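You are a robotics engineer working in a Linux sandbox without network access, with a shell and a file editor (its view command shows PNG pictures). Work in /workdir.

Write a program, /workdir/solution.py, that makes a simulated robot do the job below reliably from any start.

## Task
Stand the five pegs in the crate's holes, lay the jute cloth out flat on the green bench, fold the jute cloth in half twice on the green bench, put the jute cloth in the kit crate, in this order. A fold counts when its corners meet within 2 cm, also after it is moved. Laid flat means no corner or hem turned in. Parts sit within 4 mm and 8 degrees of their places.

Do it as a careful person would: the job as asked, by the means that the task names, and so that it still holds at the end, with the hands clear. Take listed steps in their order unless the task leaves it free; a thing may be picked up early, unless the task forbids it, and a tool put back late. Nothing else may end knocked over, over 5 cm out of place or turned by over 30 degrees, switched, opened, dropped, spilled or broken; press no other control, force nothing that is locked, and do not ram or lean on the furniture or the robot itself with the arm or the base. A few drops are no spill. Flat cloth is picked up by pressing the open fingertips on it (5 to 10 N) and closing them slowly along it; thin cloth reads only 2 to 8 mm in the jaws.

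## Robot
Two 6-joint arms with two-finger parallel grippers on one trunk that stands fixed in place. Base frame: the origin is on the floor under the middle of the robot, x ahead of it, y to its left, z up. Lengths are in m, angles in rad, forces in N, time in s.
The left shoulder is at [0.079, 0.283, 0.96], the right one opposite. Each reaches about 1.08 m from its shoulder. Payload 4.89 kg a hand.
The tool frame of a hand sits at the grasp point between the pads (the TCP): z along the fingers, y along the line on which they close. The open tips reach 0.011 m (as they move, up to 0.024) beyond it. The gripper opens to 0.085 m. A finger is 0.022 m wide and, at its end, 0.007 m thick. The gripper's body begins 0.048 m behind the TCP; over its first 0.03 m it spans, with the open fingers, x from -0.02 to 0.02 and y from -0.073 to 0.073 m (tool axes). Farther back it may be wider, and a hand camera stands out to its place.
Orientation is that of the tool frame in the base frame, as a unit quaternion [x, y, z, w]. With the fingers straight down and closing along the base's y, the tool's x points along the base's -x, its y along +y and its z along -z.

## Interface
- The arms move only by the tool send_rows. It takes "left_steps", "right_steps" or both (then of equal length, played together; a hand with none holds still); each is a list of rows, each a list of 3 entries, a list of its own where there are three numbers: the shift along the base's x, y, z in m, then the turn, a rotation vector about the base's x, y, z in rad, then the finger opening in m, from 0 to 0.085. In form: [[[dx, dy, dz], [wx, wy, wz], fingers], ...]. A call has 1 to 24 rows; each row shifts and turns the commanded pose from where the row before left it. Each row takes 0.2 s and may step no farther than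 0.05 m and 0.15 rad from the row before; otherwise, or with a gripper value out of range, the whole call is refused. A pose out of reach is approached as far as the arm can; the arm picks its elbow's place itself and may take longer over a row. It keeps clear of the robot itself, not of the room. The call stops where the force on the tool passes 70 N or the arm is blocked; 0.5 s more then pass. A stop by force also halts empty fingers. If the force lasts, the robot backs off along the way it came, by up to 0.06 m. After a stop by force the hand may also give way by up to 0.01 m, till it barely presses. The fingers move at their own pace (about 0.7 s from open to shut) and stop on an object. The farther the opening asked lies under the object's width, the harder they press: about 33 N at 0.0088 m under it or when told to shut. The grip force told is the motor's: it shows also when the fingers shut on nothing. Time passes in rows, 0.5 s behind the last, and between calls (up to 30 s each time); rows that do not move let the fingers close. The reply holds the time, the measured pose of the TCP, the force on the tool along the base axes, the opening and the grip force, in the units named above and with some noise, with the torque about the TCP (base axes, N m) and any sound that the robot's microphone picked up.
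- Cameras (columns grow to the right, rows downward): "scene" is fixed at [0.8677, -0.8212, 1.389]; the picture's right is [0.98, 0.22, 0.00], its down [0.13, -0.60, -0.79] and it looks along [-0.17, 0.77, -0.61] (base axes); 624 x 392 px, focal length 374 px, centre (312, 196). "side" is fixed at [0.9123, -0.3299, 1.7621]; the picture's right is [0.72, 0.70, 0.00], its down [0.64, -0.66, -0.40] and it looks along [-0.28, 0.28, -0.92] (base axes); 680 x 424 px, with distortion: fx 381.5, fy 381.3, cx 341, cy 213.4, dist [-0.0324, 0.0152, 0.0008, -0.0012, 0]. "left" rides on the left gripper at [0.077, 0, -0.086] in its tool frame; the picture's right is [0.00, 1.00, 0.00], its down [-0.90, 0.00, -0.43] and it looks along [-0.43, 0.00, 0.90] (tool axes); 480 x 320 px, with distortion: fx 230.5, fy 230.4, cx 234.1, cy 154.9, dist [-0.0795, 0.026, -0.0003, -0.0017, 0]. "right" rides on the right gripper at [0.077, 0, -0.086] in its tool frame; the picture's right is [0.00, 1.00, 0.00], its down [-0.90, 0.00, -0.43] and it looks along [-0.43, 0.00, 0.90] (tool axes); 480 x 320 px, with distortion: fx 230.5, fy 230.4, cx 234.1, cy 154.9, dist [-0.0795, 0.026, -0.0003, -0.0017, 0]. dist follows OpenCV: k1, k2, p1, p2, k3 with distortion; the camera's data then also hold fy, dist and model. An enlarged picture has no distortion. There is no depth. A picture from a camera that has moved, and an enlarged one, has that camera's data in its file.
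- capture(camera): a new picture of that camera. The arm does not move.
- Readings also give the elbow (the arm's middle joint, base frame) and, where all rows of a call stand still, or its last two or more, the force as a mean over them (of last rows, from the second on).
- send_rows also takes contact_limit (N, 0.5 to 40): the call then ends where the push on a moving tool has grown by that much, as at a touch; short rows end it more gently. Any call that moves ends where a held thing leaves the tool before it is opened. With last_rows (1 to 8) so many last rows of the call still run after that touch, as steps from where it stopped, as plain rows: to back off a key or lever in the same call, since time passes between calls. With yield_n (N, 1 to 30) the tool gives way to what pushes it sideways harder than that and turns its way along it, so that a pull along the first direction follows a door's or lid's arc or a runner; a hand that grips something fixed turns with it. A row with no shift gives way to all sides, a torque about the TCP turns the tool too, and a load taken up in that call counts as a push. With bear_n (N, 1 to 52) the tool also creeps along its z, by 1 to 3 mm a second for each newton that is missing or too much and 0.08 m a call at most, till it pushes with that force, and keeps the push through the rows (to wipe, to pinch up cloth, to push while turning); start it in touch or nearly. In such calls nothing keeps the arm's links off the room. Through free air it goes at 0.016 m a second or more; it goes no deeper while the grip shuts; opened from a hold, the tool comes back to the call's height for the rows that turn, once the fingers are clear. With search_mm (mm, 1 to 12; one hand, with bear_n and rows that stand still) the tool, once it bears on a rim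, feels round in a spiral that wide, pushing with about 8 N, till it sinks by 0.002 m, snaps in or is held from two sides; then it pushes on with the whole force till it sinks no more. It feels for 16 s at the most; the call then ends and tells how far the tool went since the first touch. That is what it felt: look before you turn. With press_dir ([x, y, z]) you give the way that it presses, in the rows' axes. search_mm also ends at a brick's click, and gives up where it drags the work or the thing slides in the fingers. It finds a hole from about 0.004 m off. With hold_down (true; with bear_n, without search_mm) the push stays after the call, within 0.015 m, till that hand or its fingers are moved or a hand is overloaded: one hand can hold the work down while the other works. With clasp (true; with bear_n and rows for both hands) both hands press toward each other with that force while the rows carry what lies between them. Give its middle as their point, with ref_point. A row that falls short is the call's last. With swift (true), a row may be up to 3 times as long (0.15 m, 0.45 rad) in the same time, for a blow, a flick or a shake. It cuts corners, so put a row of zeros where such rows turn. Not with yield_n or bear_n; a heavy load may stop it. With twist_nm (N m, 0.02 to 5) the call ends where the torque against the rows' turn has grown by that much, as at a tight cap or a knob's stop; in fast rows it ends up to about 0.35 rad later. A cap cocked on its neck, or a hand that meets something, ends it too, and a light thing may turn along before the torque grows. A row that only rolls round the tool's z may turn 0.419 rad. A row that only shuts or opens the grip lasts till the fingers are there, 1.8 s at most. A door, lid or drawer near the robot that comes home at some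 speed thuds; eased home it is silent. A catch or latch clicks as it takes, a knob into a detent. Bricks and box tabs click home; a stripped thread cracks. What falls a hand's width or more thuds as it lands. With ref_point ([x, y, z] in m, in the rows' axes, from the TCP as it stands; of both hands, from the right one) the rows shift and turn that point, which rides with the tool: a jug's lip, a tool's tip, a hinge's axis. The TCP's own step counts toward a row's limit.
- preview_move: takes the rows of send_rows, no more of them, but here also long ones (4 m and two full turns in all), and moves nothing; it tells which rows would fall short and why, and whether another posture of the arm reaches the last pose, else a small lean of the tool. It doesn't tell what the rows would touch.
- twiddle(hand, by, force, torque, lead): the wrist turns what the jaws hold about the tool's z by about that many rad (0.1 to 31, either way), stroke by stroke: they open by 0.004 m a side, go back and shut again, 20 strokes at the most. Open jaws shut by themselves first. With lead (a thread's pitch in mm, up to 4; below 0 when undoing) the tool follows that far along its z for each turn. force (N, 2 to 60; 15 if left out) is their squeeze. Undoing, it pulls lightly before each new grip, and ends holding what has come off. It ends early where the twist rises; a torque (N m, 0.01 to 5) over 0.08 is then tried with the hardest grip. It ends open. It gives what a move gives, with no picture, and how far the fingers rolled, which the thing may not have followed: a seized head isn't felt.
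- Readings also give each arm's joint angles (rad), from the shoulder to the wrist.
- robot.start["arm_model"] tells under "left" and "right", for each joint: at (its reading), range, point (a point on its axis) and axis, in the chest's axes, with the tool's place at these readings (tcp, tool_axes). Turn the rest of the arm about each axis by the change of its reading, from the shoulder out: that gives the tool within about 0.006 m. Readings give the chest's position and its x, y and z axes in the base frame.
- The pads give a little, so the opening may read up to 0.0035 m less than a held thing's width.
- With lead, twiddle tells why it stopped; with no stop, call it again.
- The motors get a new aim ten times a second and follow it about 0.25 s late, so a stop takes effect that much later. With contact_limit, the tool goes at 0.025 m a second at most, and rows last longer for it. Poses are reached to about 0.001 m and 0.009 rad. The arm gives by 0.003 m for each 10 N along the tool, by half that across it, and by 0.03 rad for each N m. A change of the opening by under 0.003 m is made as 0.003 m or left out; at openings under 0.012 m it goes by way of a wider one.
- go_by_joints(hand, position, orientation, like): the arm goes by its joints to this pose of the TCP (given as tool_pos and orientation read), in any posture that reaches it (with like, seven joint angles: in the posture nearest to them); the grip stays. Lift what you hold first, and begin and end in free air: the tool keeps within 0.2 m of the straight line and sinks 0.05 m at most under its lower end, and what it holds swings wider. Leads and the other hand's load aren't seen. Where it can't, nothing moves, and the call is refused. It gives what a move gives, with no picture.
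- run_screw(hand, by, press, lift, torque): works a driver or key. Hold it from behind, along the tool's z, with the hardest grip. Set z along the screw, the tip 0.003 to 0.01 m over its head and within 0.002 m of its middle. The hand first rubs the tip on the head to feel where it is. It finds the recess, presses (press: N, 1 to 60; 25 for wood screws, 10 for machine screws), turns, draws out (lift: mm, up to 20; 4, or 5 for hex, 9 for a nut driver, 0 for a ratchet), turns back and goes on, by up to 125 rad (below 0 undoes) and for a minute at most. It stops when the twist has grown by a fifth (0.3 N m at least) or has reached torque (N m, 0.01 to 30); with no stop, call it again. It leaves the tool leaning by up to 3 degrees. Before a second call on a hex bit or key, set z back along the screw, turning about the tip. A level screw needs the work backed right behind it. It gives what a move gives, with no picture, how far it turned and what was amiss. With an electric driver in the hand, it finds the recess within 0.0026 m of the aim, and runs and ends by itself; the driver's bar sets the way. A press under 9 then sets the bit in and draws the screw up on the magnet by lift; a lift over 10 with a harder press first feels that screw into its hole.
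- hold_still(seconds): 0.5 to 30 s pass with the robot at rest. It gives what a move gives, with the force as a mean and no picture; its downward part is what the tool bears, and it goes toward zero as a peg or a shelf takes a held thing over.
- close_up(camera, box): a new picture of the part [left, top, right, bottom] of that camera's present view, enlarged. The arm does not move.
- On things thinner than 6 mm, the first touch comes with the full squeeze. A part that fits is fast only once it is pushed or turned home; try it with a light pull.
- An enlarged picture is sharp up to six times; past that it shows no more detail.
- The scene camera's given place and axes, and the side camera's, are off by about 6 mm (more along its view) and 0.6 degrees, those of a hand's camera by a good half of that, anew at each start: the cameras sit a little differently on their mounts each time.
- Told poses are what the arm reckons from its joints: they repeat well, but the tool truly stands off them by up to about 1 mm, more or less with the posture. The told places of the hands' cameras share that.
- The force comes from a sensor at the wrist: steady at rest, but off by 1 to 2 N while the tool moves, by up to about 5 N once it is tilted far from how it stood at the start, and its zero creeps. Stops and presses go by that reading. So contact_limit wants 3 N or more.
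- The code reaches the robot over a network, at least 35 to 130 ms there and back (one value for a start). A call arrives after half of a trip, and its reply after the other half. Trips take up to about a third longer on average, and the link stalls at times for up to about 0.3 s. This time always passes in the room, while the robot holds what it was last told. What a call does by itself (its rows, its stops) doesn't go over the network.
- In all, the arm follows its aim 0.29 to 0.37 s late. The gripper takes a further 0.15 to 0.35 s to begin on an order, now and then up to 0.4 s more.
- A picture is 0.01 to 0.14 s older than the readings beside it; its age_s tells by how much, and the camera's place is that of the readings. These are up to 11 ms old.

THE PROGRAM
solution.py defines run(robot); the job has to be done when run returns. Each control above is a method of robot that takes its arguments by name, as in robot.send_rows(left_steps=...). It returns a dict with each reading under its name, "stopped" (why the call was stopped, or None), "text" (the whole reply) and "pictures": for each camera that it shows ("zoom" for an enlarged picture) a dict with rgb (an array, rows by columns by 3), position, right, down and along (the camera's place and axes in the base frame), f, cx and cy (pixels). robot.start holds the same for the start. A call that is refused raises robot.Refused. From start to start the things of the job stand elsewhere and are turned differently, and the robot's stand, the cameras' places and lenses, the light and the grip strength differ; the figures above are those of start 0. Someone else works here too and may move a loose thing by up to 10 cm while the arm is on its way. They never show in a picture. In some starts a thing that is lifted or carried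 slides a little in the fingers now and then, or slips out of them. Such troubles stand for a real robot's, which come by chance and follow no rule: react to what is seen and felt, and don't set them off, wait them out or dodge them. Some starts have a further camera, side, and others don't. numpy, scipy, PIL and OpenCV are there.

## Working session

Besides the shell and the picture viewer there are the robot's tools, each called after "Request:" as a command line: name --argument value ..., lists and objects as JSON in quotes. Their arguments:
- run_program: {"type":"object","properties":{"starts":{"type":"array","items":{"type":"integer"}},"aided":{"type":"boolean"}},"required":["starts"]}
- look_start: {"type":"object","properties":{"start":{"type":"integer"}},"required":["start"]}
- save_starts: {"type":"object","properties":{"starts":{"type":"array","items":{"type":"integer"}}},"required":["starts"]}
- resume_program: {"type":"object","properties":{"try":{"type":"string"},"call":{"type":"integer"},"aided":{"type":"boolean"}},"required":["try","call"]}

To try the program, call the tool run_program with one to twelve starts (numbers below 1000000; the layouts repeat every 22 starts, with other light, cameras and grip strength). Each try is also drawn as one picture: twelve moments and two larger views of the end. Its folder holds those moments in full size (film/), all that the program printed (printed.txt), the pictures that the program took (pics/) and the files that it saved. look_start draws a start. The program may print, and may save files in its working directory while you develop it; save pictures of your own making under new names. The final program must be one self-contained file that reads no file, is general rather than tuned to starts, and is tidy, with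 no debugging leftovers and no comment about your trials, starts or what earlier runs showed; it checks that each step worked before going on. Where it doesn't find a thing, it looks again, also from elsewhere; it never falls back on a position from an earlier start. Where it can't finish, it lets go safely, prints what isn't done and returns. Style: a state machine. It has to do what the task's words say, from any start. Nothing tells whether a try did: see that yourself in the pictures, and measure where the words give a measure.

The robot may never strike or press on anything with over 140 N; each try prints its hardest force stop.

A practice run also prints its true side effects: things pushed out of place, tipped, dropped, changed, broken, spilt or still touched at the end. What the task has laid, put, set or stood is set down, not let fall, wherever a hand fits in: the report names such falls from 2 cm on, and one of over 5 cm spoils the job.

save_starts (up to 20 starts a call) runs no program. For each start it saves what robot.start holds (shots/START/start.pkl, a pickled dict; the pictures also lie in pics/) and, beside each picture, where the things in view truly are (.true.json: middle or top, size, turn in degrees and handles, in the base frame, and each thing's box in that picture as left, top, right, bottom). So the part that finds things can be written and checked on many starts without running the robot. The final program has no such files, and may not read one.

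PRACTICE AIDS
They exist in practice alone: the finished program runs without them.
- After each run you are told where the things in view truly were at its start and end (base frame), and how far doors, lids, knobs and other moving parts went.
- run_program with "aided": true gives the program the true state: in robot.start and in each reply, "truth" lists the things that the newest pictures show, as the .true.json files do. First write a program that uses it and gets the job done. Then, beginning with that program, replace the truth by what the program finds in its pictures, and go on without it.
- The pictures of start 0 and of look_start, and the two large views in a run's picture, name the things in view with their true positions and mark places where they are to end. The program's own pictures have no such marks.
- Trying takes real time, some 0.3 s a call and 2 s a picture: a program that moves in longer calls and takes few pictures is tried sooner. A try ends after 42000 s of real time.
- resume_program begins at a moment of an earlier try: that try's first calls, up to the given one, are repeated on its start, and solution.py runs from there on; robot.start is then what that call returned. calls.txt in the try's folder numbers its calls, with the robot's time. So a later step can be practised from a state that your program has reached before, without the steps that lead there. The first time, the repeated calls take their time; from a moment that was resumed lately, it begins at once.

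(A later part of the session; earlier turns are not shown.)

Request:
run_program --starts '[326,327,328,329,330,331,332,333,334,335,336,337]'

```text
start 326: the program ran to its end; ended at 437 s after 241 calls; force stops 0; side effects: none; picture: runs/112_start326/film.png
truly, at the start (base frame, m): ground peg middle [0.823, 0.242, 0.798], turned -76.0 degrees; ground peg middle [0.846, 0.297, 0.798], turned -76.0 degrees; ground peg middle [0.893, 0.259, 0.798], turned -76.0 degrees; ground peg middle [0.916, 0.314, 0.798], turned -76.0 degrees; ground peg middle [0.963, 0.276, 0.798], turned -76.0 degrees; jute cloth middle [0.827, 0.007, 0.744], its own corners [[0.655, 0.137, 0.741], [0.723, -0.2, 0.742], [0.734, -0.096, 0.742], [0.808, 0.076, 0.743]], 55% lying open; green bench top [0.86, -0.01, 0.74], turned -90.0 degrees; kit crate top [0.839, -0.37, 0.745], turned -90.0 degrees; peg block middle [0.888, 0.285, 0.757], turned -76.0 degrees; kit crate middle [0.82, -0.37, 0.76], turned -90.0 degrees
truly, at the end (base frame, m): ground peg middle [0.676, -0.466, 0.798], turned 116.0 degrees; ground peg middle [0.676, -0.371, 0.798], turned 111.0 degrees; ground peg middle [0.677, -0.418, 0.798], turned 114.0 degrees; ground peg middle [0.677, -0.273, 0.798], turned 111.0 degrees; ground peg middle [0.676, -0.322, 0.798], turned 112.0 degrees; jute cloth middle [0.835, -0.372, 0.752], its own corners [[0.739, -0.458, 0.752], [0.732, -0.457, 0.746], [0.732, -0.458, 0.748], [0.736, -0.456, 0.75]], 24% lying open; green bench top [0.86, -0.01, 0.74], turned -90.0 degrees; kit crate top [0.839, -0.37, 0.745], turned -90.0 degrees; kit crate middle [0.819, -0.37, 0.76], turned -90.0 degrees; peg block middle [0.888, 0.285, 0.757], turned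 -76.0 degrees

start 327: the program ran to its end; ended at 424 s after 241 calls; force stops 0; side effects: none; picture: runs/112_start327/film.png
truly, at the start (base frame, m): ground peg middle [0.79, 0.254, 0.798], turned -107.0 degrees; ground peg middle [0.839, 0.29, 0.798], turned -107.0 degrees; ground peg middle [0.859, 0.233, 0.798], turned -107.0 degrees; ground peg middle [0.908, 0.268, 0.798], turned -107.0 degrees; ground peg middle [0.928, 0.212, 0.798], turned -107.0 degrees; jute cloth middle [0.829, 0.016, 0.744], its own corners [[0.701, 0.188, 0.741], [0.671, -0.155, 0.742], [0.71, -0.058, 0.742], [0.833, 0.085, 0.743]], 55% lying open; green bench top [0.86, -0.01, 0.74], turned -90.0 degrees; kit crate top [0.839, -0.37, 0.745], turned -90.0 degrees; kit crate middle [0.82, -0.37, 0.76], turned -90.0 degrees; peg block middle [0.868, 0.258, 0.757], turned -107.0 degrees
truly, at the end (base frame, m): ground peg middle [0.676, -0.371, 0.798], turned 86.0 degrees; ground peg middle [0.675, -0.275, 0.798], turned 81.0 degrees; ground peg middle [0.675, -0.466, 0.798], turned 86.0 degrees; ground peg middle [0.676, -0.322, 0.798], turned 82.0 degrees; ground peg middle [0.674, -0.418, 0.798], turned 87.0 degrees; jute cloth middle [0.835, -0.372, 0.75], its own corners [[0.74, -0.461, 0.755], [0.737, -0.463, 0.746], [0.736, -0.463, 0.747], [0.735, -0.46, 0.749]], 26% lying open; green bench top [0.86, -0.01, 0.74], turned -90.0 degrees; kit crate top [0.837, -0.37, 0.745], turned -90.0 degrees; kit crate middle [0.818, -0.37, 0.76], turned -90.0 degrees; peg block middle [0.868, 0.258, 0.757], turned -107.0 degrees

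start 328: the program ran to its end; ended at 422 s after 241 calls; force stops 0; side effects: none; picture: runs/112_start328/film.png
truly, at the start (base frame, m): ground peg middle [0.648, 0.292, 0.798], turned -87.0 degrees; ground peg middle [0.681, 0.341, 0.798], turned -87.0 degrees; ground peg middle [0.719, 0.295, 0.798], turned -87.0 degrees; ground peg middle [0.753, 0.344, 0.798], turned -87.0 degrees; ground peg middle [0.791, 0.298, 0.798], turned -87.0 degrees; jute cloth middle [0.81, -0.019, 0.744], its own corners [[0.655, 0.131, 0.741], [0.682, -0.213, 0.742], [0.706, -0.11, 0.742], [0.804, 0.05, 0.743]], 55% lying open; green bench top [0.86, -0.01, 0.74], turned -90.0 degrees; kit crate top [0.839, -0.37, 0.745], turned -90.0 degrees; kit crate middle [0.82, -0.37, 0.76], turned -90.0 degrees
truly, at the end (base frame, m): ground peg middle [0.675, -0.37, 0.798], turned 106.0 degrees; ground peg middle [0.677, -0.275, 0.798], turned 101.0 degrees; ground peg middle [0.677, -0.416, 0.798], turned 105.0 degrees; ground peg middle [0.678, -0.322, 0.798], turned 102.0 degrees; ground peg middle [0.676, -0.465, 0.798], turned 103.0 degrees; jute cloth middle [0.839, -0.37, 0.75], its own corners [[0.74, -0.456, 0.754], [0.737, -0.461, 0.746], [0.738, -0.461, 0.748], [0.737, -0.455, 0.749]], 27% lying open; green bench top [0.86, -0.01, 0.74], turned -90.0 degrees; kit crate top [0.839, -0.37, 0.745], turned -90.0 degrees; kit crate middle [0.819, -0.37, 0.76], turned -90.0 degrees; peg block middle [0.72, 0.321, 0.757], turned -87.0 degrees

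start 329: the program ran to its end; ended at 419 s after 241 calls; force stops 0; side effects: none; picture: runs/112_start329/film.png
truly, at the start (base frame, m): ground peg middle [0.624, 0.374, 0.798], turned -95.0 degrees; ground peg middle [0.663, 0.419, 0.798], turned -95.0 degrees; ground peg middle [0.695, 0.368, 0.798], turned -95.0 degrees; ground peg middle [0.735, 0.413, 0.798], turned -95.0 degrees; ground peg middle [0.767, 0.362, 0.798], turned -95.0 degrees; jute cloth middle [0.831, 0.135, 0.744], its own corners [[0.669, 0.278, 0.741], [0.71, -0.063, 0.742], [0.73, 0.039, 0.742], [0.821, 0.203, 0.743]], 55% lying open; green bench top [0.86, 0.09, 0.74], turned -90.0 degrees; kit crate top [0.839, -0.27, 0.745], turned -90.0 degrees; peg block middle [0.699, 0.395, 0.757], turned -95.0 degrees; kit crate middle [0.82, -0.27, 0.76], turned -90.0 degrees
truly, at the end (base frame, m): ground peg middle [0.676, -0.222, 0.798], turned 90.0 degrees; ground peg middle [0.677, -0.174, 0.798], turned 80.0 degrees; ground peg middle [0.676, -0.318, 0.798], turned 95.0 degrees; ground peg middle [0.676, -0.27, 0.798], turned 81.0 degrees; ground peg middle [0.676, -0.367, 0.798], turned 99.0 degrees; jute cloth middle [0.829, -0.263, 0.75], its own corners [[0.742, -0.359, 0.753], [0.738, -0.363, 0.746], [0.739, -0.363, 0.748], [0.737, -0.357, 0.748]], 26% lying open; green bench top [0.86, 0.09, 0.74], turned -90.0 degrees; kit crate top [0.839, -0.27, 0.745], turned -90.0 degrees; kit crate middle [0.819, -0.27, 0.76], turned -90.0 degrees; peg block middle [0.699, 0.395, 0.757], turned -95.0 degrees

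start 330: the program ran to its end; ended at 415 s after 241 calls; force stops 0; side effects: none; picture: runs/112_start330/film.png
truly, at the start (base frame, m): ground peg middle [0.67, 0.26, 0.798], turned -82.0 degrees; ground peg middle [0.699, 0.313, 0.798], turned -82.0 degrees; ground peg middle [0.741, 0.27, 0.798], turned -82.0 degrees; ground peg middle [0.77, 0.323, 0.798], turned -82.0 degrees; ground peg middle [0.812, 0.28, 0.798], turned -82.0 degrees; jute cloth middle [0.791, -0.028, 0.743], its own corners [[0.688, 0.161, 0.741], [0.61, -0.175, 0.742], [0.663, -0.083, 0.742], [0.806, 0.04, 0.743]], 56% lying open; green bench top [0.86, -0.01, 0.74], turned -90.0 degrees; kit crate top [0.839, -0.37, 0.745], turned -90.0 degrees; kit crate middle [0.82, -0.37, 0.76], turned -90.0 degrees; peg block middle [0.739, 0.297, 0.757], turned -82.0 degrees
truly, at the end (base frame, m): ground peg middle [0.674, -0.371, 0.798], turned 112.0 degrees; ground peg middle [0.675, -0.274, 0.798], turned 107.0 degrees; ground peg middle [0.674, -0.466, 0.798], turned 109.0 degrees; ground peg middle [0.673, -0.322, 0.798], turned 104.0 degrees; ground peg middle [0.676, -0.417, 0.798], turned 105.0 degrees; jute cloth middle [0.829, -0.37, 0.753], its own corners [[0.738, -0.463, 0.751], [0.731, -0.457, 0.746], [0.733, -0.459, 0.747], [0.731, -0.457, 0.748]], 24% lying open; green bench top [0.86, -0.01, 0.74], turned -90.0 degrees; kit crate top [0.837, -0.37, 0.745], turned -90.0 degrees; kit crate middle [0.818, -0.37, 0.76], turned -90.0 degrees; peg block middle [0.739, 0.297, 0.757], turned -82.0 degrees

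start 331: the program ran to its end; ended at 443 s after 253 calls; force stops 0; side effects: none; picture: runs/112_start331/film.png
truly, at the start (base frame, m): ground peg middle [0.729, 0.13, 0.798], turned -68.0 degrees; ground peg middle [0.744, 0.188, 0.798], turned -68.0 degrees; ground peg middle [0.796, 0.157, 0.798], turned -68.0 degrees; ground peg middle [0.811, 0.215, 0.798], turned -68.0 degrees; ground peg middle [0.863, 0.184, 0.798], turned -68.0 degrees; jute cloth middle [0.834, -0.111, 0.743], its own corners [[0.655, 0.008, 0.741], [0.742, -0.325, 0.742], [0.747, -0.22, 0.742], [0.814, -0.041, 0.744]], 56% lying open; green bench top [0.91, -0.11, 0.74], turned -90.0 degrees; kit crate top [0.889, -0.47, 0.745], turned -90.0 degrees; kit crate middle [0.87, -0.47, 0.76], turned -90.0 degrees
truly, at the end (base frame, m): ground peg middle [0.722, -0.566, 0.798], turned 136.0 degrees; ground peg middle [0.723, -0.42, 0.798], turned 132.0 degrees; ground peg middle [0.722, -0.518, 0.798], turned 133.0 degrees; ground peg middle [0.722, -0.373, 0.798], turned 130.0 degrees; ground peg middle [0.722, -0.47, 0.798], turned 132.0 degrees; jute cloth middle [0.882, -0.469, 0.75], its own corners [[0.788, -0.557, 0.753], [0.785, -0.564, 0.746], [0.783, -0.561, 0.747], [0.786, -0.557, 0.749]], 26% lying open; green bench top [0.91, -0.11, 0.74], turned -90.0 degrees; kit crate top [0.885, -0.47, 0.745], turned -90.0 degrees; kit crate middle [0.865, -0.47, 0.76], turned -90.0 degrees; peg block middle [0.787, 0.182, 0.757], turned -68.0 degrees

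start 332: the program ran to its end; ended at 403 s after 241 calls; force stops 0; side effects: none; picture: runs/112_start332/film.png
truly, at the start (base frame, m): ground peg middle [0.718, 0.284, 0.798], turned -72.0 degrees; ground peg middle [0.737, 0.34, 0.798], turned -72.0 degrees; ground peg middle [0.786, 0.306, 0.798], turned -72.0 degrees; ground peg middle [0.806, 0.363, 0.798], turned -72.0 degrees; ground peg middle [0.855, 0.328, 0.798], turned -72.0 degrees; jute cloth middle [0.778, -0.016, 0.744], its own corners [[0.634, 0.144, 0.741], [0.635, -0.2, 0.742], [0.666, -0.099, 0.742], [0.775, 0.054, 0.743]], 55% lying open; green bench top [0.86, -0.01, 0.74], turned -90.0 degrees; kit crate top [0.839, -0.37, 0.745], turned -90.0 degrees; kit crate middle [0.82, -0.37, 0.76], turned -90.0 degrees; peg block middle [0.779, 0.332, 0.757], turned -72.0 degrees
truly, at the end (base frame, m): ground peg middle [0.676, -0.466, 0.798], turned 120.0 degrees; ground peg middle [0.676, -0.322, 0.798], turned 113.0 degrees; ground peg middle [0.676, -0.418, 0.798], turned 117.0 degrees; ground peg middle [0.678, -0.274, 0.798], turned 111.0 degrees; ground peg middle [0.676, -0.37, 0.798], turned 114.0 degrees; jute cloth middle [0.83, -0.364, 0.75], its own corners [[0.741, -0.463, 0.753], [0.74, -0.464, 0.746], [0.741, -0.462, 0.748], [0.742, -0.46, 0.749]], 26% lying open; green bench top [0.86, -0.01, 0.74], turned -90.0 degrees; kit crate top [0.839, -0.37, 0.745], turned -90.0 degrees; kit crate middle [0.819, -0.37, 0.76], turned -90.0 degrees; peg block middle [0.779, 0.332, 0.757], turned -72.0 degrees

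start 333: the program ran to its end; ended at 420 s after 241 calls; force stops 0; side effects: none; picture: runs/112_start333/film.png
truly, at the start (base frame, m): ground peg middle [0.691, 0.36, 0.798], turned -127.0 degrees; ground peg middle [0.749, 0.376, 0.798], turned -127.0 degrees; ground peg middle [0.749, 0.316, 0.798], turned -127.0 degrees; ground peg middle [0.806, 0.333, 0.798], turned -127.0 degrees; ground peg middle [0.806, 0.273, 0.798], turned -127.0 degrees; jute cloth middle [0.867, -0.004, 0.744], its own corners [[0.724, 0.157, 0.741], [0.723, -0.187, 0.742], [0.755, -0.087, 0.742], [0.865, 0.066, 0.743]], 56% lying open; green bench top [0.86, -0.01, 0.74], turned -90.0 degrees; kit crate top [0.839, -0.37, 0.745], turned -90.0 degrees; peg block middle [0.766, 0.336, 0.757], turned -127.0 degrees; kit crate middle [0.82, -0.37, 0.76], turned -90.0 degrees
truly, at the end (base frame, m): ground peg middle [0.675, -0.321, 0.798], turned 58.0 degrees; ground peg middle [0.675, -0.274, 0.798], turned 44.0 degrees; ground peg middle [0.675, -0.418, 0.798], turned 62.0 degrees; ground peg middle [0.675, -0.37, 0.798], turned 54.0 degrees; ground peg middle [0.675, -0.466, 0.798], turned 66.0 degrees; jute cloth middle [0.834, -0.367, 0.751], its own corners [[0.738, -0.458, 0.752], [0.734, -0.459, 0.746], [0.736, -0.458, 0.748], [0.734, -0.452, 0.749]], 25% lying open; green bench top [0.86, -0.01, 0.74], turned -90.0 degrees; kit crate top [0.838, -0.37, 0.745], turned -90.0 degrees; kit crate middle [0.819, -0.37, 0.76], turned -90.0 degrees; peg block middle [0.766, 0.336, 0.757], turned -127.0 degrees

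start 334: the program ran to its end; ended at 430 s after 242 calls; force stops 0; side effects: none; picture: runs/112_start334/film.png
truly, at the start (base frame, m): ground peg middle [0.696, 0.211, 0.798], turned -74.0 degrees; ground peg middle [0.718, 0.267, 0.798], turned -74.0 degrees; ground peg middle [0.765, 0.231, 0.798], turned -74.0 degrees; ground peg middle [0.787, 0.287, 0.798], turned -74.0 degrees; ground peg middle [0.835, 0.25, 0.798], turned -74.0 degrees; jute cloth middle [0.855, 0.004, 0.743], its own corners [[0.744, 0.189, 0.741], [0.679, -0.149, 0.742], [0.729, -0.056, 0.742], [0.867, 0.072, 0.744]], 56% lying open; green bench top [0.86, -0.01, 0.74], turned -90.0 degrees; kit crate top [0.839, -0.37, 0.745], turned -90.0 degrees; kit crate middle [0.82, -0.37, 0.76], turned -90.0 degrees; peg block middle [0.759, 0.257, 0.757], turned -74.0 degrees
truly, at the end (base frame, m): ground peg middle [0.676, -0.419, 0.798], turned 127.0 degrees; ground peg middle [0.676, -0.322, 0.798], turned 119.0 degrees; ground peg middle [0.676, -0.466, 0.798], turned 121.0 degrees; ground peg middle [0.676, -0.274, 0.798], turned 116.0 degrees; ground peg middle [0.678, -0.369, 0.798], turned 119.0 degrees; jute cloth middle [0.837, -0.375, 0.749], its own corners [[0.738, -0.459, 0.753], [0.739, -0.464, 0.746], [0.733, -0.461, 0.747], [0.731, -0.456, 0.748]], 26% lying open; green bench top [0.86, -0.01, 0.74], turned -90.0 degrees; kit crate top [0.839, -0.37, 0.745], turned -90.0 degrees; kit crate middle [0.819, -0.37, 0.76], turned -90.0 degrees; peg block middle [0.759, 0.257, 0.757], turned -74.0 degrees

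start 335: the program ran to its end; ended at 413 s after 242 calls; force stops 0; side effects: none; picture: runs/112_start335/film.png
truly, at the start (base frame, m): ground peg middle [0.826, 0.277, 0.798], turned -58.0 degrees; ground peg middle [0.83, 0.336, 0.798], turned -58.0 degrees; ground peg middle [0.887, 0.315, 0.798], turned -58.0 degrees; ground peg middle [0.891, 0.375, 0.798], turned -58.0 degrees; ground peg middle [0.947, 0.354, 0.798], turned -58.0 degrees; jute cloth middle [0.862, -0.003, 0.744], its own corners [[0.682, 0.116, 0.741], [0.769, -0.217, 0.742], [0.774, -0.111, 0.742], [0.843, 0.064, 0.743]], 56% lying open; green bench top [0.86, -0.01, 0.74], turned -90.0 degrees; kit crate top [0.839, -0.37, 0.745], turned -90.0 degrees; kit crate middle [0.82, -0.37, 0.76], turned -90.0 degrees
truly, at the end (base frame, m): ground peg middle [0.676, -0.466, 0.798], turned 133.0 degrees; ground peg middle [0.676, -0.371, 0.798], turned 130.0 degrees; ground peg middle [0.676, -0.417, 0.798], turned 132.0 degrees; ground peg middle [0.678, -0.273, 0.798], turned 127.0 degrees; ground peg middle [0.676, -0.322, 0.798], turned 129.0 degrees; jute cloth middle [0.839, -0.37, 0.75], its own corners [[0.742, -0.459, 0.752], [0.739, -0.457, 0.746], [0.737, -0.456, 0.747], [0.735, -0.455, 0.748]], 26% lying open; green bench top [0.86, -0.01, 0.74], turned -90.0 degrees; kit crate top [0.839, -0.37, 0.745], turned -90.0 degrees; kit crate middle [0.819, -0.37, 0.76], turned -90.0 degrees; peg block middle [0.874, 0.338, 0.757], turned -58.0 degrees

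start 336: the program ran to its end; ended at 412 s after 241 calls; force stops 0; side effects: none; picture: runs/112_start336/film.png
truly, at the start (base frame, m): ground peg middle [0.727, 0.25, 0.798], turned -82.0 degrees; ground peg middle [0.756, 0.302, 0.798], turned -82.0 degrees; ground peg middle [0.798, 0.26, 0.798], turned -82.0 degrees; ground peg middle [0.827, 0.312, 0.798], turned -82.0 degrees; ground peg middle [0.869, 0.27, 0.798], turned -82.0 degrees; jute cloth middle [0.789, -0.07, 0.744], its own corners [[0.647, 0.092, 0.741], [0.644, -0.252, 0.742], [0.676, -0.152, 0.742], [0.788, -0.001, 0.743]], 55% lying open; green bench top [0.86, -0.06, 0.74], turned -90.0 degrees; kit crate top [0.839, -0.42, 0.745], turned -90.0 degrees; kit crate middle [0.82, -0.42, 0.76], turned -90.0 degrees; peg block middle [0.796, 0.286, 0.757], turned -82.0 degrees
truly, at the end (base frame, m): ground peg middle [0.676, -0.515, 0.798], turned 111.0 degrees; ground peg middle [0.676, -0.372, 0.798], turned 107.0 degrees; ground peg middle [0.676, -0.468, 0.798], turned 109.0 degrees; ground peg middle [0.677, -0.324, 0.798], turned 106.0 degrees; ground peg middle [0.676, -0.421, 0.798], turned 107.0 degrees; jute cloth middle [0.831, -0.416, 0.75], its own corners [[0.738, -0.509, 0.753], [0.735, -0.508, 0.746], [0.734, -0.506, 0.747], [0.733, -0.506, 0.749]], 26% lying open; green bench top [0.86, -0.06, 0.74], turned -90.0 degrees; kit crate top [0.839, -0.42, 0.745], turned -90.0 degrees; kit crate middle [0.819, -0.42, 0.76], turned -90.0 degrees; peg block middle [0.796, 0.286, 0.757], turned -82.0 degrees

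start 337: the program ran to its end; ended at 419 s after 241 calls; force stops 0; side effects: none; picture: runs/112_start337/film.png
truly, at the start (base frame, m): ground peg middle [0.733, 0.233, 0.798], turned -69.0 degrees; ground peg middle [0.75, 0.291, 0.798], turned -69.0 degrees; ground peg middle [0.801, 0.259, 0.798], turned -69.0 degrees; ground peg middle [0.818, 0.316, 0.798], turned -69.0 degrees; ground peg middle [0.868, 0.284, 0.798], turned -69.0 degrees; jute cloth middle [0.833, -0.041, 0.744], its own corners [[0.707, 0.133, 0.741], [0.672, -0.209, 0.742], [0.713, -0.113, 0.742], [0.837, 0.03, 0.744]], 55% lying open; green bench top [0.86, -0.01, 0.74], turned -90.0 degrees; kit crate top [0.839, -0.37, 0.745], turned -90.0 degrees; peg block middle [0.793, 0.284, 0.757], turned -69.0 degrees; kit crate middle [0.82, -0.37, 0.76], turned -90.0 degrees
truly, at the end (base frame, m): ground peg middle [0.675, -0.467, 0.798], turned 129.0 degrees; ground peg middle [0.676, -0.321, 0.798], turned 122.0 degrees; ground peg middle [0.675, -0.417, 0.798], turned 124.0 degrees; ground peg middle [0.676, -0.273, 0.798], turned 119.0 degrees; ground peg middle [0.675, -0.368, 0.798], turned 121.0 degrees; jute cloth middle [0.83, -0.361, 0.75], its own corners [[0.743, -0.46, 0.752], [0.739, -0.46, 0.746], [0.74, -0.46, 0.748], [0.739, -0.455, 0.749]], 26% lying open; green bench top [0.86, -0.01, 0.74], turned -90.0 degrees; kit crate top [0.838, -0.37, 0.745], turned -90.0 degrees; kit crate middle [0.819, -0.37, 0.76], turned -90.0 degrees; peg block middle [0.793, 0.284, 0.757], turned -69.0 degrees
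```

```bash
cd /workdir && cp -r src src_bak_112 && cat > dev/stg.py <<'EOF'
import sys,glob,cv2,numpy as np
cols=[]
for d in sorted(glob.glob(f'/workdir/runs/{sys.argv[1]}*')):
    fs=sorted(glob.glob(d+'/pics/*right.png'))
    ims=[cv2.resize(cv2.imread(fs[k]),(186,124),interpolation=cv2.INTER_AREA) for k in (-10,-7,-4,-1)]
    row=np.hstack(ims); cv2.putText(row,d[-3:],(3,14),0,0.5,(0,0,255),2); cols.append(row)
cv2.imwrite('/workdir/pics/stg.png',np.vstack([np.hstack(cols[i:i+2]) for i in range(0,len(cols),2)]))
EOF
python3 dev/stg.py 112
```

```text
(no output)
```

View /workdir/pics/stg.png

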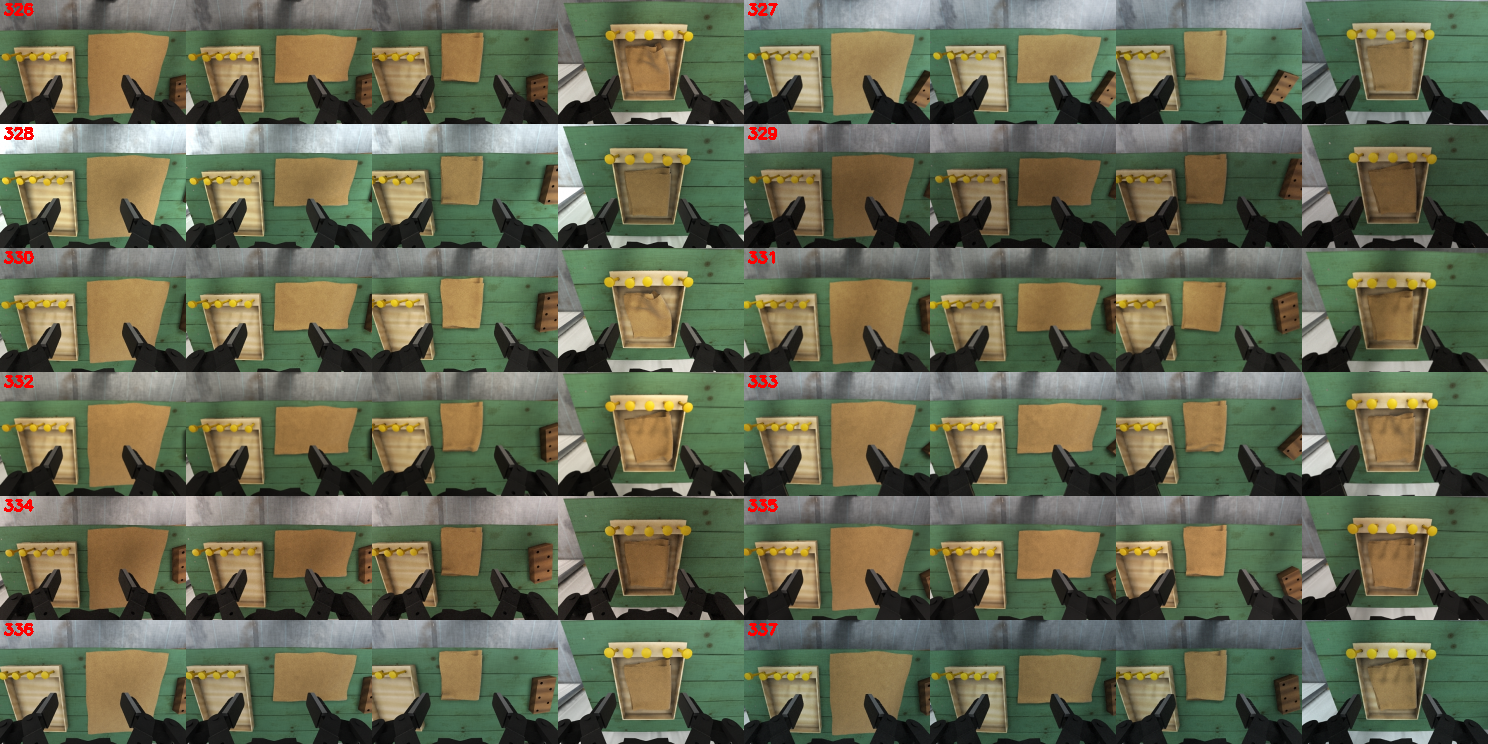

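```bash
cd /workdir && python3 - <<'EOF'
import glob,cv2,numpy as np
res=[]
for d in ('112_start326','112_start330','112_start333','106_start317','106_start321','106_start325'):
    f=sorted(glob.glob(f'runs/{d}/pics/*right.png'))[-1]; im=cv2.resize(cv2.imread(f)[70:260,150:300],(250,316),interpolation=cv2.INTER_CUBIC)
    cv2.putText(im,d[-3:],(3,14),0,0.5,(0,0,255),2); res.append(im)
cv2.imwrite('pics/pl.png',np.hstack(res))
EOF
```

```text
(no output)
```

View /workdir/pics/pl.png

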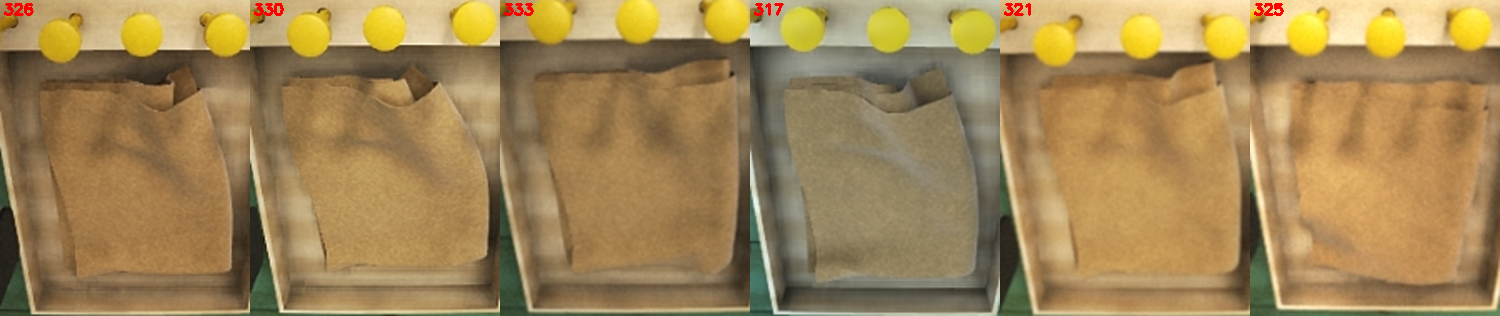

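Request:
run_program --starts '[338,339,340,341,342,343,344,345,346,347,348,349]'

```text
start 338: the program ran to its end; ended at 404 s after 241 calls; force stops 0; side effects: none; picture: runs/113_start338/film.png
truly, at the start (base frame, m): ground peg middle [0.704, 0.307, 0.798], turned -78.0 degrees; ground peg middle [0.729, 0.361, 0.798], turned -78.0 degrees; ground peg middle [0.774, 0.322, 0.798], turned -78.0 degrees; ground peg middle [0.799, 0.377, 0.798], turned -78.0 degrees; ground peg middle [0.844, 0.337, 0.798], turned -78.0 degrees; jute cloth middle [0.816, 0.126, 0.743], its own corners [[0.658, 0.272, 0.741], [0.693, -0.07, 0.742], [0.714, 0.032, 0.742], [0.806, 0.196, 0.743]], 55% lying open; green bench top [0.86, 0.09, 0.74], turned -90.0 degrees; kit crate top [0.839, -0.27, 0.745], turned -90.0 degrees; peg block middle [0.77, 0.348, 0.757], turned -78.0 degrees; kit crate middle [0.82, -0.27, 0.76], turned -90.0 degrees
truly, at the end (base frame, m): ground peg middle [0.673, -0.317, 0.798], turned 112.0 degrees; ground peg middle [0.673, -0.221, 0.798], turned 105.0 degrees; ground peg middle [0.673, -0.365, 0.798], turned 110.0 degrees; ground peg middle [0.674, -0.173, 0.798], turned 107.0 degrees; ground peg middle [0.675, -0.27, 0.798], turned 108.0 degrees; jute cloth middle [0.829, -0.263, 0.75], its own corners [[0.738, -0.359, 0.753], [0.737, -0.361, 0.746], [0.737, -0.36, 0.748], [0.735, -0.357, 0.748]], 25% lying open; green bench top [0.86, 0.09, 0.74], turned -90.0 degrees; kit crate top [0.836, -0.27, 0.745], turned -90.0 degrees; kit crate middle [0.817, -0.27, 0.76], turned -90.0 degrees; peg block middle [0.768, 0.343, 0.757], turned -75.0 degrees

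start 339: the program ran to its end; ended at 412 s after 241 calls; force stops 0; side effects: none; picture: runs/113_start339/film.png
truly, at the start (base frame, m): ground peg middle [0.807, 0.277, 0.798], turned -63.0 degrees; ground peg middle [0.818, 0.336, 0.798], turned -63.0 degrees; ground peg middle [0.872, 0.309, 0.798], turned -63.0 degrees; ground peg middle [0.882, 0.368, 0.798], turned -63.0 degrees; ground peg middle [0.936, 0.341, 0.798], turned -63.0 degrees; jute cloth middle [0.826, 0.1, 0.744], its own corners [[0.692, 0.269, 0.742], [0.674, -0.075, 0.742], [0.71, 0.023, 0.742], [0.827, 0.17, 0.743]], 55% lying open; green bench top [0.86, 0.04, 0.74], turned -90.0 degrees; kit crate top [0.839, -0.32, 0.745], turned -90.0 degrees; kit crate middle [0.82, -0.32, 0.76], turned -90.0 degrees
truly, at the end (base frame, m): ground peg middle [0.675, -0.416, 0.798], turned 130.0 degrees; ground peg middle [0.675, -0.32, 0.798], turned 135.0 degrees; ground peg middle [0.675, -0.368, 0.798], turned 126.0 degrees; ground peg middle [0.675, -0.224, 0.798], turned 121.0 degrees; ground peg middle [0.675, -0.272, 0.798], turned 123.0 degrees; jute cloth middle [0.827, -0.314, 0.75], its own corners [[0.741, -0.413, 0.753], [0.737, -0.415, 0.746], [0.737, -0.412, 0.748], [0.739, -0.412, 0.749]], 26% lying open; green bench top [0.86, 0.04, 0.74], turned -90.0 degrees; kit crate top [0.838, -0.32, 0.745], turned -90.0 degrees; kit crate middle [0.819, -0.32, 0.76], turned -90.0 degrees; peg block middle [0.861, 0.334, 0.757], turned -63.0 degrees

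start 340: the program ran to its end; ended at 420 s after 241 calls; force stops 0; side effects: none; picture: runs/113_start340/film.png
truly, at the start (base frame, m): ground peg middle [0.715, 0.261, 0.798], turned -109.0 degrees; ground peg middle [0.764, 0.295, 0.798], turned -109.0 degrees; ground peg middle [0.783, 0.238, 0.798], turned -109.0 degrees; ground peg middle [0.832, 0.272, 0.798], turned -109.0 degrees; ground peg middle [0.851, 0.215, 0.798], turned -109.0 degrees; jute cloth middle [0.838, 0.038, 0.744], its own corners [[0.709, 0.209, 0.741], [0.681, -0.134, 0.742], [0.72, -0.035, 0.742], [0.841, 0.108, 0.744]], 55% lying open; green bench top [0.86, -0.01, 0.74], turned -90.0 degrees; kit crate top [0.839, -0.37, 0.745], turned -90.0 degrees; peg block middle [0.793, 0.262, 0.757], turned -109.0 degrees; kit crate middle [0.82, -0.37, 0.76], turned -90.0 degrees
truly, at the end (base frame, m): ground peg middle [0.673, -0.322, 0.798], turned 84.0 degrees; ground peg middle [0.673, -0.273, 0.798], turned 80.0 degrees; ground peg middle [0.674, -0.416, 0.798], turned 85.0 degrees; ground peg middle [0.673, -0.369, 0.798], turned 80.0 degrees; ground peg middle [0.673, -0.466, 0.798], turned 86.0 degrees; jute cloth middle [0.826, -0.363, 0.75], its own corners [[0.737, -0.462, 0.753], [0.736, -0.463, 0.746], [0.737, -0.462, 0.748], [0.736, -0.458, 0.749]], 26% lying open; green bench top [0.86, -0.01, 0.74], turned -90.0 degrees; kit crate top [0.836, -0.37, 0.745], turned -90.0 degrees; kit crate middle [0.816, -0.37, 0.76], turned -90.0 degrees; peg block middle [0.793, 0.262, 0.757], turned -109.0 degrees

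start 341: the program ran to its end; ended at 415 s after 242 calls; force stops 0; side effects: none; picture: runs/113_start341/film.png
truly, at the start (base frame, m): ground peg middle [0.672, 0.226, 0.798], turned -91.0 degrees; ground peg middle [0.709, 0.274, 0.798], turned -91.0 degrees; ground peg middle [0.744, 0.225, 0.798], turned -91.0 degrees; ground peg middle [0.781, 0.273, 0.798], turned -91.0 degrees; ground peg middle [0.816, 0.224, 0.798], turned -91.0 degrees; jute cloth middle [0.852, 0.002, 0.743], its own corners [[0.751, 0.191, 0.741], [0.67, -0.143, 0.742], [0.725, -0.054, 0.742], [0.866, 0.072, 0.743]], 56% lying open; green bench top [0.86, -0.01, 0.74], turned -90.0 degrees; kit crate top [0.839, -0.37, 0.745], turned -90.0 degrees; peg block middle [0.746, 0.252, 0.757], turned -91.0 degrees; kit crate middle [0.82, -0.37, 0.76], turned -90.0 degrees
truly, at the end (base frame, m): ground peg middle [0.674, -0.37, 0.798], turned 105.0 degrees; ground peg middle [0.674, -0.274, 0.798], turned 103.0 degrees; ground peg middle [0.675, -0.418, 0.798], turned 105.0 degrees; ground peg middle [0.674, -0.322, 0.798], turned 102.0 degrees; ground peg middle [0.674, -0.466, 0.798], turned 105.0 degrees; jute cloth middle [0.828, -0.365, 0.75], its own corners [[0.739, -0.462, 0.753], [0.735, -0.464, 0.746], [0.737, -0.463, 0.748], [0.736, -0.459, 0.749]], 26% lying open; green bench top [0.86, -0.01, 0.74], turned -90.0 degrees; kit crate top [0.837, -0.37, 0.745], turned -90.0 degrees; kit crate middle [0.818, -0.37, 0.76], turned -90.0 degrees; peg block middle [0.746, 0.252, 0.757], turned -91.0 degrees

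start 342: the program ran to its end; ended at 423 s after 242 calls; force stops 0; side effects: none; picture: runs/113_start342/film.png
truly, at the start (base frame, m): ground peg middle [0.817, 0.242, 0.798], turned -97.0 degrees; ground peg middle [0.859, 0.285, 0.798], turned -97.0 degrees; ground peg middle [0.889, 0.233, 0.798], turned -97.0 degrees; ground peg middle [0.931, 0.276, 0.798], turned -97.0 degrees; ground peg middle [0.96, 0.224, 0.798], turned -97.0 degrees; jute cloth middle [0.861, -0.03, 0.743], its own corners [[0.694, 0.107, 0.741], [0.747, -0.233, 0.742], [0.763, -0.129, 0.742], [0.847, 0.04, 0.743]], 55% lying open; green bench top [0.86, -0.01, 0.74], turned -90.0 degrees; kit crate top [0.839, -0.37, 0.745], turned -90.0 degrees; peg block middle [0.894, 0.259, 0.757], turned -97.0 degrees; kit crate middle [0.82, -0.37, 0.76], turned -90.0 degrees
truly, at the end (base frame, m): ground peg middle [0.673, -0.466, 0.798], turned 96.0 degrees; ground peg middle [0.675, -0.322, 0.798], turned 93.0 degrees; ground peg middle [0.676, -0.419, 0.798], turned 96.0 degrees; ground peg middle [0.675, -0.273, 0.798], turned 93.0 degrees; ground peg middle [0.676, -0.37, 0.798], turned 97.0 degrees; jute cloth middle [0.83, -0.365, 0.75], its own corners [[0.748, -0.466, 0.753], [0.735, -0.465, 0.746], [0.736, -0.464, 0.748], [0.748, -0.462, 0.749]], 26% lying open; green bench top [0.86, -0.01, 0.74], turned -90.0 degrees; kit crate top [0.837, -0.371, 0.745], turned -90.0 degrees; kit crate middle [0.818, -0.371, 0.76], turned -90.0 degrees; peg block middle [0.894, 0.259, 0.757], turned -97.0 degrees

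start 343: the program ran to its end; ended at 409 s after 241 calls; force stops 0; side effects: none; picture: runs/113_start343/film.png
truly, at the start (base frame, m): ground peg middle [0.676, 0.286, 0.798], turned -95.0 degrees; ground peg middle [0.717, 0.33, 0.798], turned -95.0 degrees; ground peg middle [0.748, 0.279, 0.798], turned -95.0 degrees; ground peg middle [0.788, 0.324, 0.798], turned -95.0 degrees; ground peg middle [0.82, 0.273, 0.798], turned -95.0 degrees; jute cloth middle [0.822, -0.031, 0.743], its own corners [[0.682, 0.133, 0.741], [0.675, -0.211, 0.742], [0.708, -0.111, 0.742], [0.823, 0.039, 0.743]], 55% lying open; green bench top [0.86, -0.01, 0.74], turned -90.0 degrees; kit crate top [0.839, -0.37, 0.745], turned -90.0 degrees; peg block middle [0.752, 0.306, 0.757], turned -95.0 degrees; kit crate middle [0.82, -0.37, 0.76], turned -90.0 degrees
truly, at the end (base frame, m): ground peg middle [0.677, -0.369, 0.798], turned 100.0 degrees; ground peg middle [0.676, -0.273, 0.798], turned 93.0 degrees; ground peg middle [0.676, -0.418, 0.798], turned 99.0 degrees; ground peg middle [0.676, -0.322, 0.798], turned 94.0 degrees; ground peg middle [0.675, -0.465, 0.798], turned 98.0 degrees; jute cloth middle [0.829, -0.364, 0.75], its own corners [[0.741, -0.461, 0.753], [0.738, -0.461, 0.746], [0.738, -0.461, 0.748], [0.736, -0.458, 0.749]], 26% lying open; green bench top [0.86, -0.01, 0.74], turned -90.0 degrees; kit crate top [0.839, -0.37, 0.745], turned -90.0 degrees; kit crate middle [0.819, -0.37, 0.76], turned -90.0 degrees; peg block middle [0.752, 0.306, 0.757], turned -95.0 degrees

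start 344: the program ran to its end; ended at 411 s after 241 calls; force stops 0; side effects: none; picture: runs/113_start344/film.png
truly, at the start (base frame, m): ground peg middle [0.74, 0.243, 0.798], turned -95.0 degrees; ground peg middle [0.78, 0.288, 0.798], turned -95.0 degrees; ground peg middle [0.812, 0.237, 0.798], turned -95.0 degrees; ground peg middle [0.852, 0.282, 0.798], turned -95.0 degrees; ground peg middle [0.884, 0.231, 0.798], turned -95.0 degrees; jute cloth middle [0.746, -0.001, 0.743], its own corners [[0.603, 0.159, 0.741], [0.603, -0.185, 0.742], [0.635, -0.084, 0.742], [0.745, 0.069, 0.743]], 54% lying open; green bench top [0.86, -0.01, 0.74], turned -90.0 degrees; kit crate top [0.839, -0.37, 0.745], turned -90.0 degrees; peg block middle [0.816, 0.264, 0.757], turned -95.0 degrees; kit crate middle [0.82, -0.37, 0.76], turned -90.0 degrees
truly, at the end (base frame, m): ground peg middle [0.676, -0.369, 0.798], turned 101.0 degrees; ground peg middle [0.674, -0.273, 0.798], turned 98.0 degrees; ground peg middle [0.675, -0.466, 0.798], turned 100.0 degrees; ground peg middle [0.675, -0.321, 0.798], turned 97.0 degrees; ground peg middle [0.675, -0.418, 0.798], turned 100.0 degrees; jute cloth middle [0.828, -0.362, 0.75], its own corners [[0.74, -0.461, 0.753], [0.736, -0.463, 0.746], [0.737, -0.459, 0.748], [0.739, -0.458, 0.749]], 26% lying open; green bench top [0.86, -0.01, 0.74], turned -90.0 degrees; kit crate top [0.838, -0.37, 0.745], turned -90.0 degrees; kit crate middle [0.818, -0.37, 0.76], turned -90.0 degrees; peg block middle [0.816, 0.264, 0.757], turned -95.0 degrees

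start 345: the program ran to its end; ended at 421 s after 241 calls; force stops 0; side effects: none; picture: runs/113_start345/film.png
truly, at the start (base frame, m): ground peg middle [0.672, 0.214, 0.798], turned -54.0 degrees; ground peg middle [0.673, 0.274, 0.798], turned -54.0 degrees; ground peg middle [0.73, 0.256, 0.798], turned -54.0 degrees; ground peg middle [0.731, 0.316, 0.798], turned -54.0 degrees; ground peg middle [0.789, 0.298, 0.798], turned -54.0 degrees; jute cloth middle [0.811, 0.038, 0.744], its own corners [[0.633, 0.159, 0.741], [0.718, -0.175, 0.742], [0.724, -0.069, 0.742], [0.791, 0.107, 0.743]], 56% lying open; green bench top [0.86, -0.01, 0.74], turned -90.0 degrees; kit crate top [0.839, -0.37, 0.745], turned -90.0 degrees; kit crate middle [0.82, -0.37, 0.76], turned -90.0 degrees
truly, at the end (base frame, m): ground peg middle [0.674, -0.418, 0.798], turned 145.0 degrees; ground peg middle [0.674, -0.322, 0.798], turned 138.0 degrees; ground peg middle [0.674, -0.466, 0.798], turned 137.0 degrees; ground peg middle [0.676, -0.274, 0.798], turned 135.0 degrees; ground peg middle [0.674, -0.37, 0.798], turned 136.0 degrees; jute cloth middle [0.828, -0.364, 0.749], its own corners [[0.738, -0.461, 0.752], [0.735, -0.462, 0.746], [0.736, -0.46, 0.748], [0.734, -0.457, 0.749]], 26% lying open; green bench top [0.86, -0.01, 0.74], turned -90.0 degrees; kit crate top [0.837, -0.37, 0.745], turned -90.0 degrees; kit crate middle [0.818, -0.37, 0.76], turned -90.0 degrees; peg block middle [0.716, 0.279, 0.757], turned -54.0 degrees

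start 346: the program ran to its end; ended at 431 s after 242 calls; force stops 0; side effects: none; picture: runs/113_start346/film.png
truly, at the start (base frame, m): ground peg middle [0.802, 0.238, 0.798], turned -88.0 degrees; ground peg middle [0.836, 0.287, 0.798], turned -88.0 degrees; ground peg middle [0.874, 0.241, 0.798], turned -88.0 degrees; ground peg middle [0.908, 0.29, 0.798], turned -88.0 degrees; ground peg middle [0.946, 0.244, 0.798], turned -88.0 degrees; jute cloth middle [0.839, -0.001, 0.743], its own corners [[0.734, 0.187, 0.741], [0.658, -0.149, 0.742], [0.712, -0.057, 0.742], [0.854, 0.068, 0.743]], 56% lying open; green bench top [0.86, -0.01, 0.74], turned -90.0 degrees; kit crate top [0.839, -0.37, 0.745], turned -90.0 degrees; kit crate middle [0.82, -0.37, 0.76], turned -90.0 degrees; peg block middle [0.875, 0.268, 0.757], turned -88.0 degrees
truly, at the end (base frame, m): ground peg middle [0.672, -0.468, 0.798], turned 105.0 degrees; ground peg middle [0.67, -0.324, 0.798], turned 105.0 degrees; ground peg middle [0.671, -0.421, 0.798], turned 104.0 degrees; ground peg middle [0.671, -0.275, 0.798], turned 104.0 degrees; ground peg middle [0.671, -0.372, 0.798], turned 105.0 degrees; jute cloth middle [0.831, -0.37, 0.75], its own corners [[0.736, -0.46, 0.753], [0.731, -0.459, 0.746], [0.731, -0.458, 0.748], [0.729, -0.455, 0.749]], 26% lying open; green bench top [0.86, -0.01, 0.74], turned -90.0 degrees; kit crate top [0.833, -0.372, 0.745], turned -90.0 degrees; kit crate middle [0.813, -0.372, 0.76], turned -90.0 degrees; peg block middle [0.875, 0.267, 0.757], turned -88.0 degrees

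start 347: the program ran to its end; ended at 407 s after 241 calls; force stops 0; side effects: none; picture: runs/113_start347/film.png
truly, at the start (base frame, m): ground peg middle [0.707, 0.3, 0.798], turned -76.0 degrees; ground peg middle [0.73, 0.355, 0.798], turned -76.0 degrees; ground peg middle [0.776, 0.317, 0.798], turned -76.0 degrees; ground peg middle [0.8, 0.373, 0.798], turned -76.0 degrees; ground peg middle [0.846, 0.335, 0.798], turned -76.0 degrees; jute cloth middle [0.798, 0.032, 0.743], its own corners [[0.654, 0.192, 0.741], [0.655, -0.152, 0.742], [0.686, -0.051, 0.742], [0.797, 0.102, 0.743]], 55% lying open; green bench top [0.86, 0.04, 0.74], turned -90.0 degrees; kit crate top [0.839, -0.32, 0.745], turned -90.0 degrees; kit crate middle [0.82, -0.32, 0.76], turned -90.0 degrees
truly, at the end (base frame, m): ground peg middle [0.676, -0.416, 0.798], turned 114.0 degrees; ground peg middle [0.678, -0.272, 0.798], turned 109.0 degrees; ground peg middle [0.677, -0.368, 0.798], turned 111.0 degrees; ground peg middle [0.676, -0.224, 0.798], turned 107.0 degrees; ground peg middle [0.676, -0.32, 0.798], turned 109.0 degrees; jute cloth middle [0.83, -0.315, 0.749], its own corners [[0.742, -0.411, 0.752], [0.738, -0.412, 0.746], [0.739, -0.41, 0.748], [0.738, -0.411, 0.749]], 26% lying open; green bench top [0.86, 0.04, 0.74], turned -90.0 degrees; kit crate top [0.839, -0.32, 0.745], turned -90.0 degrees; kit crate middle [0.82, -0.32, 0.76], turned -90.0 degrees; peg block middle [0.771, 0.344, 0.757], turned -76.0 degrees

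start 348: the program ran to its end; ended at 432 s after 241 calls; force stops 0; side effects: none; picture: runs/113_start348/film.png
truly, at the start (base frame, m): ground peg middle [0.823, 0.242, 0.798], turned -76.0 degrees; ground peg middle [0.846, 0.297, 0.798], turned -76.0 degrees; ground peg middle [0.893, 0.259, 0.798], turned -76.0 degrees; ground peg middle [0.916, 0.314, 0.798], turned -76.0 degrees; ground peg middle [0.963, 0.276, 0.798], turned -76.0 degrees; jute cloth middle [0.827, 0.007, 0.744], its own corners [[0.655, 0.137, 0.741], [0.723, -0.2, 0.742], [0.734, -0.096, 0.742], [0.808, 0.076, 0.743]], 55% lying open; green bench top [0.86, -0.01, 0.74], turned -90.0 degrees; kit crate top [0.839, -0.37, 0.745], turned -90.0 degrees; kit crate middle [0.82, -0.37, 0.76], turned -90.0 degrees
truly, at the end (base frame, m): ground peg middle [0.674, -0.466, 0.798], turned 117.0 degrees; ground peg middle [0.677, -0.37, 0.798], turned 112.0 degrees; ground peg middle [0.674, -0.418, 0.798], turned 114.0 degrees; ground peg middle [0.676, -0.274, 0.798], turned 110.0 degrees; ground peg middle [0.674, -0.322, 0.798], turned 111.0 degrees; jute cloth middle [0.828, -0.362, 0.75], its own corners [[0.741, -0.461, 0.752], [0.735, -0.461, 0.746], [0.737, -0.461, 0.748], [0.74, -0.456, 0.75]], 26% lying open; green bench top [0.86, -0.01, 0.74], turned -90.0 degrees; kit crate top [0.837, -0.37, 0.745], turned -90.0 degrees; kit crate middle [0.818, -0.37, 0.76], turned -90.0 degrees; peg block middle [0.888, 0.285, 0.757], turned -76.0 degrees

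start 349: the program ran to its end; ended at 407 s after 241 calls; force stops 0; side effects: none; picture: runs/113_start349/film.png
truly, at the start (base frame, m): ground peg middle [0.79, 0.254, 0.798], turned -107.0 degrees; ground peg middle [0.839, 0.29, 0.798], turned -107.0 degrees; ground peg middle [0.859, 0.233, 0.798], turned -107.0 degrees; ground peg middle [0.908, 0.268, 0.798], turned -107.0 degrees; ground peg middle [0.928, 0.212, 0.798], turned -107.0 degrees; jute cloth middle [0.829, 0.016, 0.744], its own corners [[0.701, 0.188, 0.741], [0.671, -0.155, 0.742], [0.71, -0.058, 0.742], [0.833, 0.085, 0.743]], 55% lying open; green bench top [0.86, -0.01, 0.74], turned -90.0 degrees; kit crate top [0.839, -0.37, 0.745], turned -90.0 degrees; kit crate middle [0.82, -0.37, 0.76], turned -90.0 degrees; peg block middle [0.868, 0.258, 0.757], turned -107.0 degrees
truly, at the end (base frame, m): ground peg middle [0.675, -0.37, 0.798], turned 85.0 degrees; ground peg middle [0.676, -0.273, 0.798], turned 81.0 degrees; ground peg middle [0.677, -0.467, 0.798], turned 80.0 degrees; ground peg middle [0.675, -0.321, 0.798], turned 81.0 degrees; ground peg middle [0.675, -0.418, 0.798], turned 86.0 degrees; jute cloth middle [0.832, -0.369, 0.751], its own corners [[0.742, -0.461, 0.752], [0.734, -0.462, 0.746], [0.734, -0.461, 0.748], [0.738, -0.458, 0.749]], 25% lying open; green bench top [0.86, -0.01, 0.74], turned -90.0 degrees; kit crate top [0.838, -0.37, 0.745], turned -90.0 degrees; kit crate middle [0.819, -0.37, 0.76], turned -90.0 degrees; peg block middle [0.868, 0.258, 0.757], turned -107.0 degrees
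```

```bash
cd /workdir && python3 dev/stg.py 113 && md5sum solution.py runs/112_start326/solution.py runs/113_start349/solution.py && cat runs/11[23]_*/printed.txt | wc -c
```

```text
faf6c4e667d4b80d8bda9fa91ad8a974  solution.py
faf6c4e667d4b80d8bda9fa91ad8a974  runs/112_start326/solution.py
faf6c4e667d4b80d8bda9fa91ad8a974  runs/113_start349/solution.py
0
```

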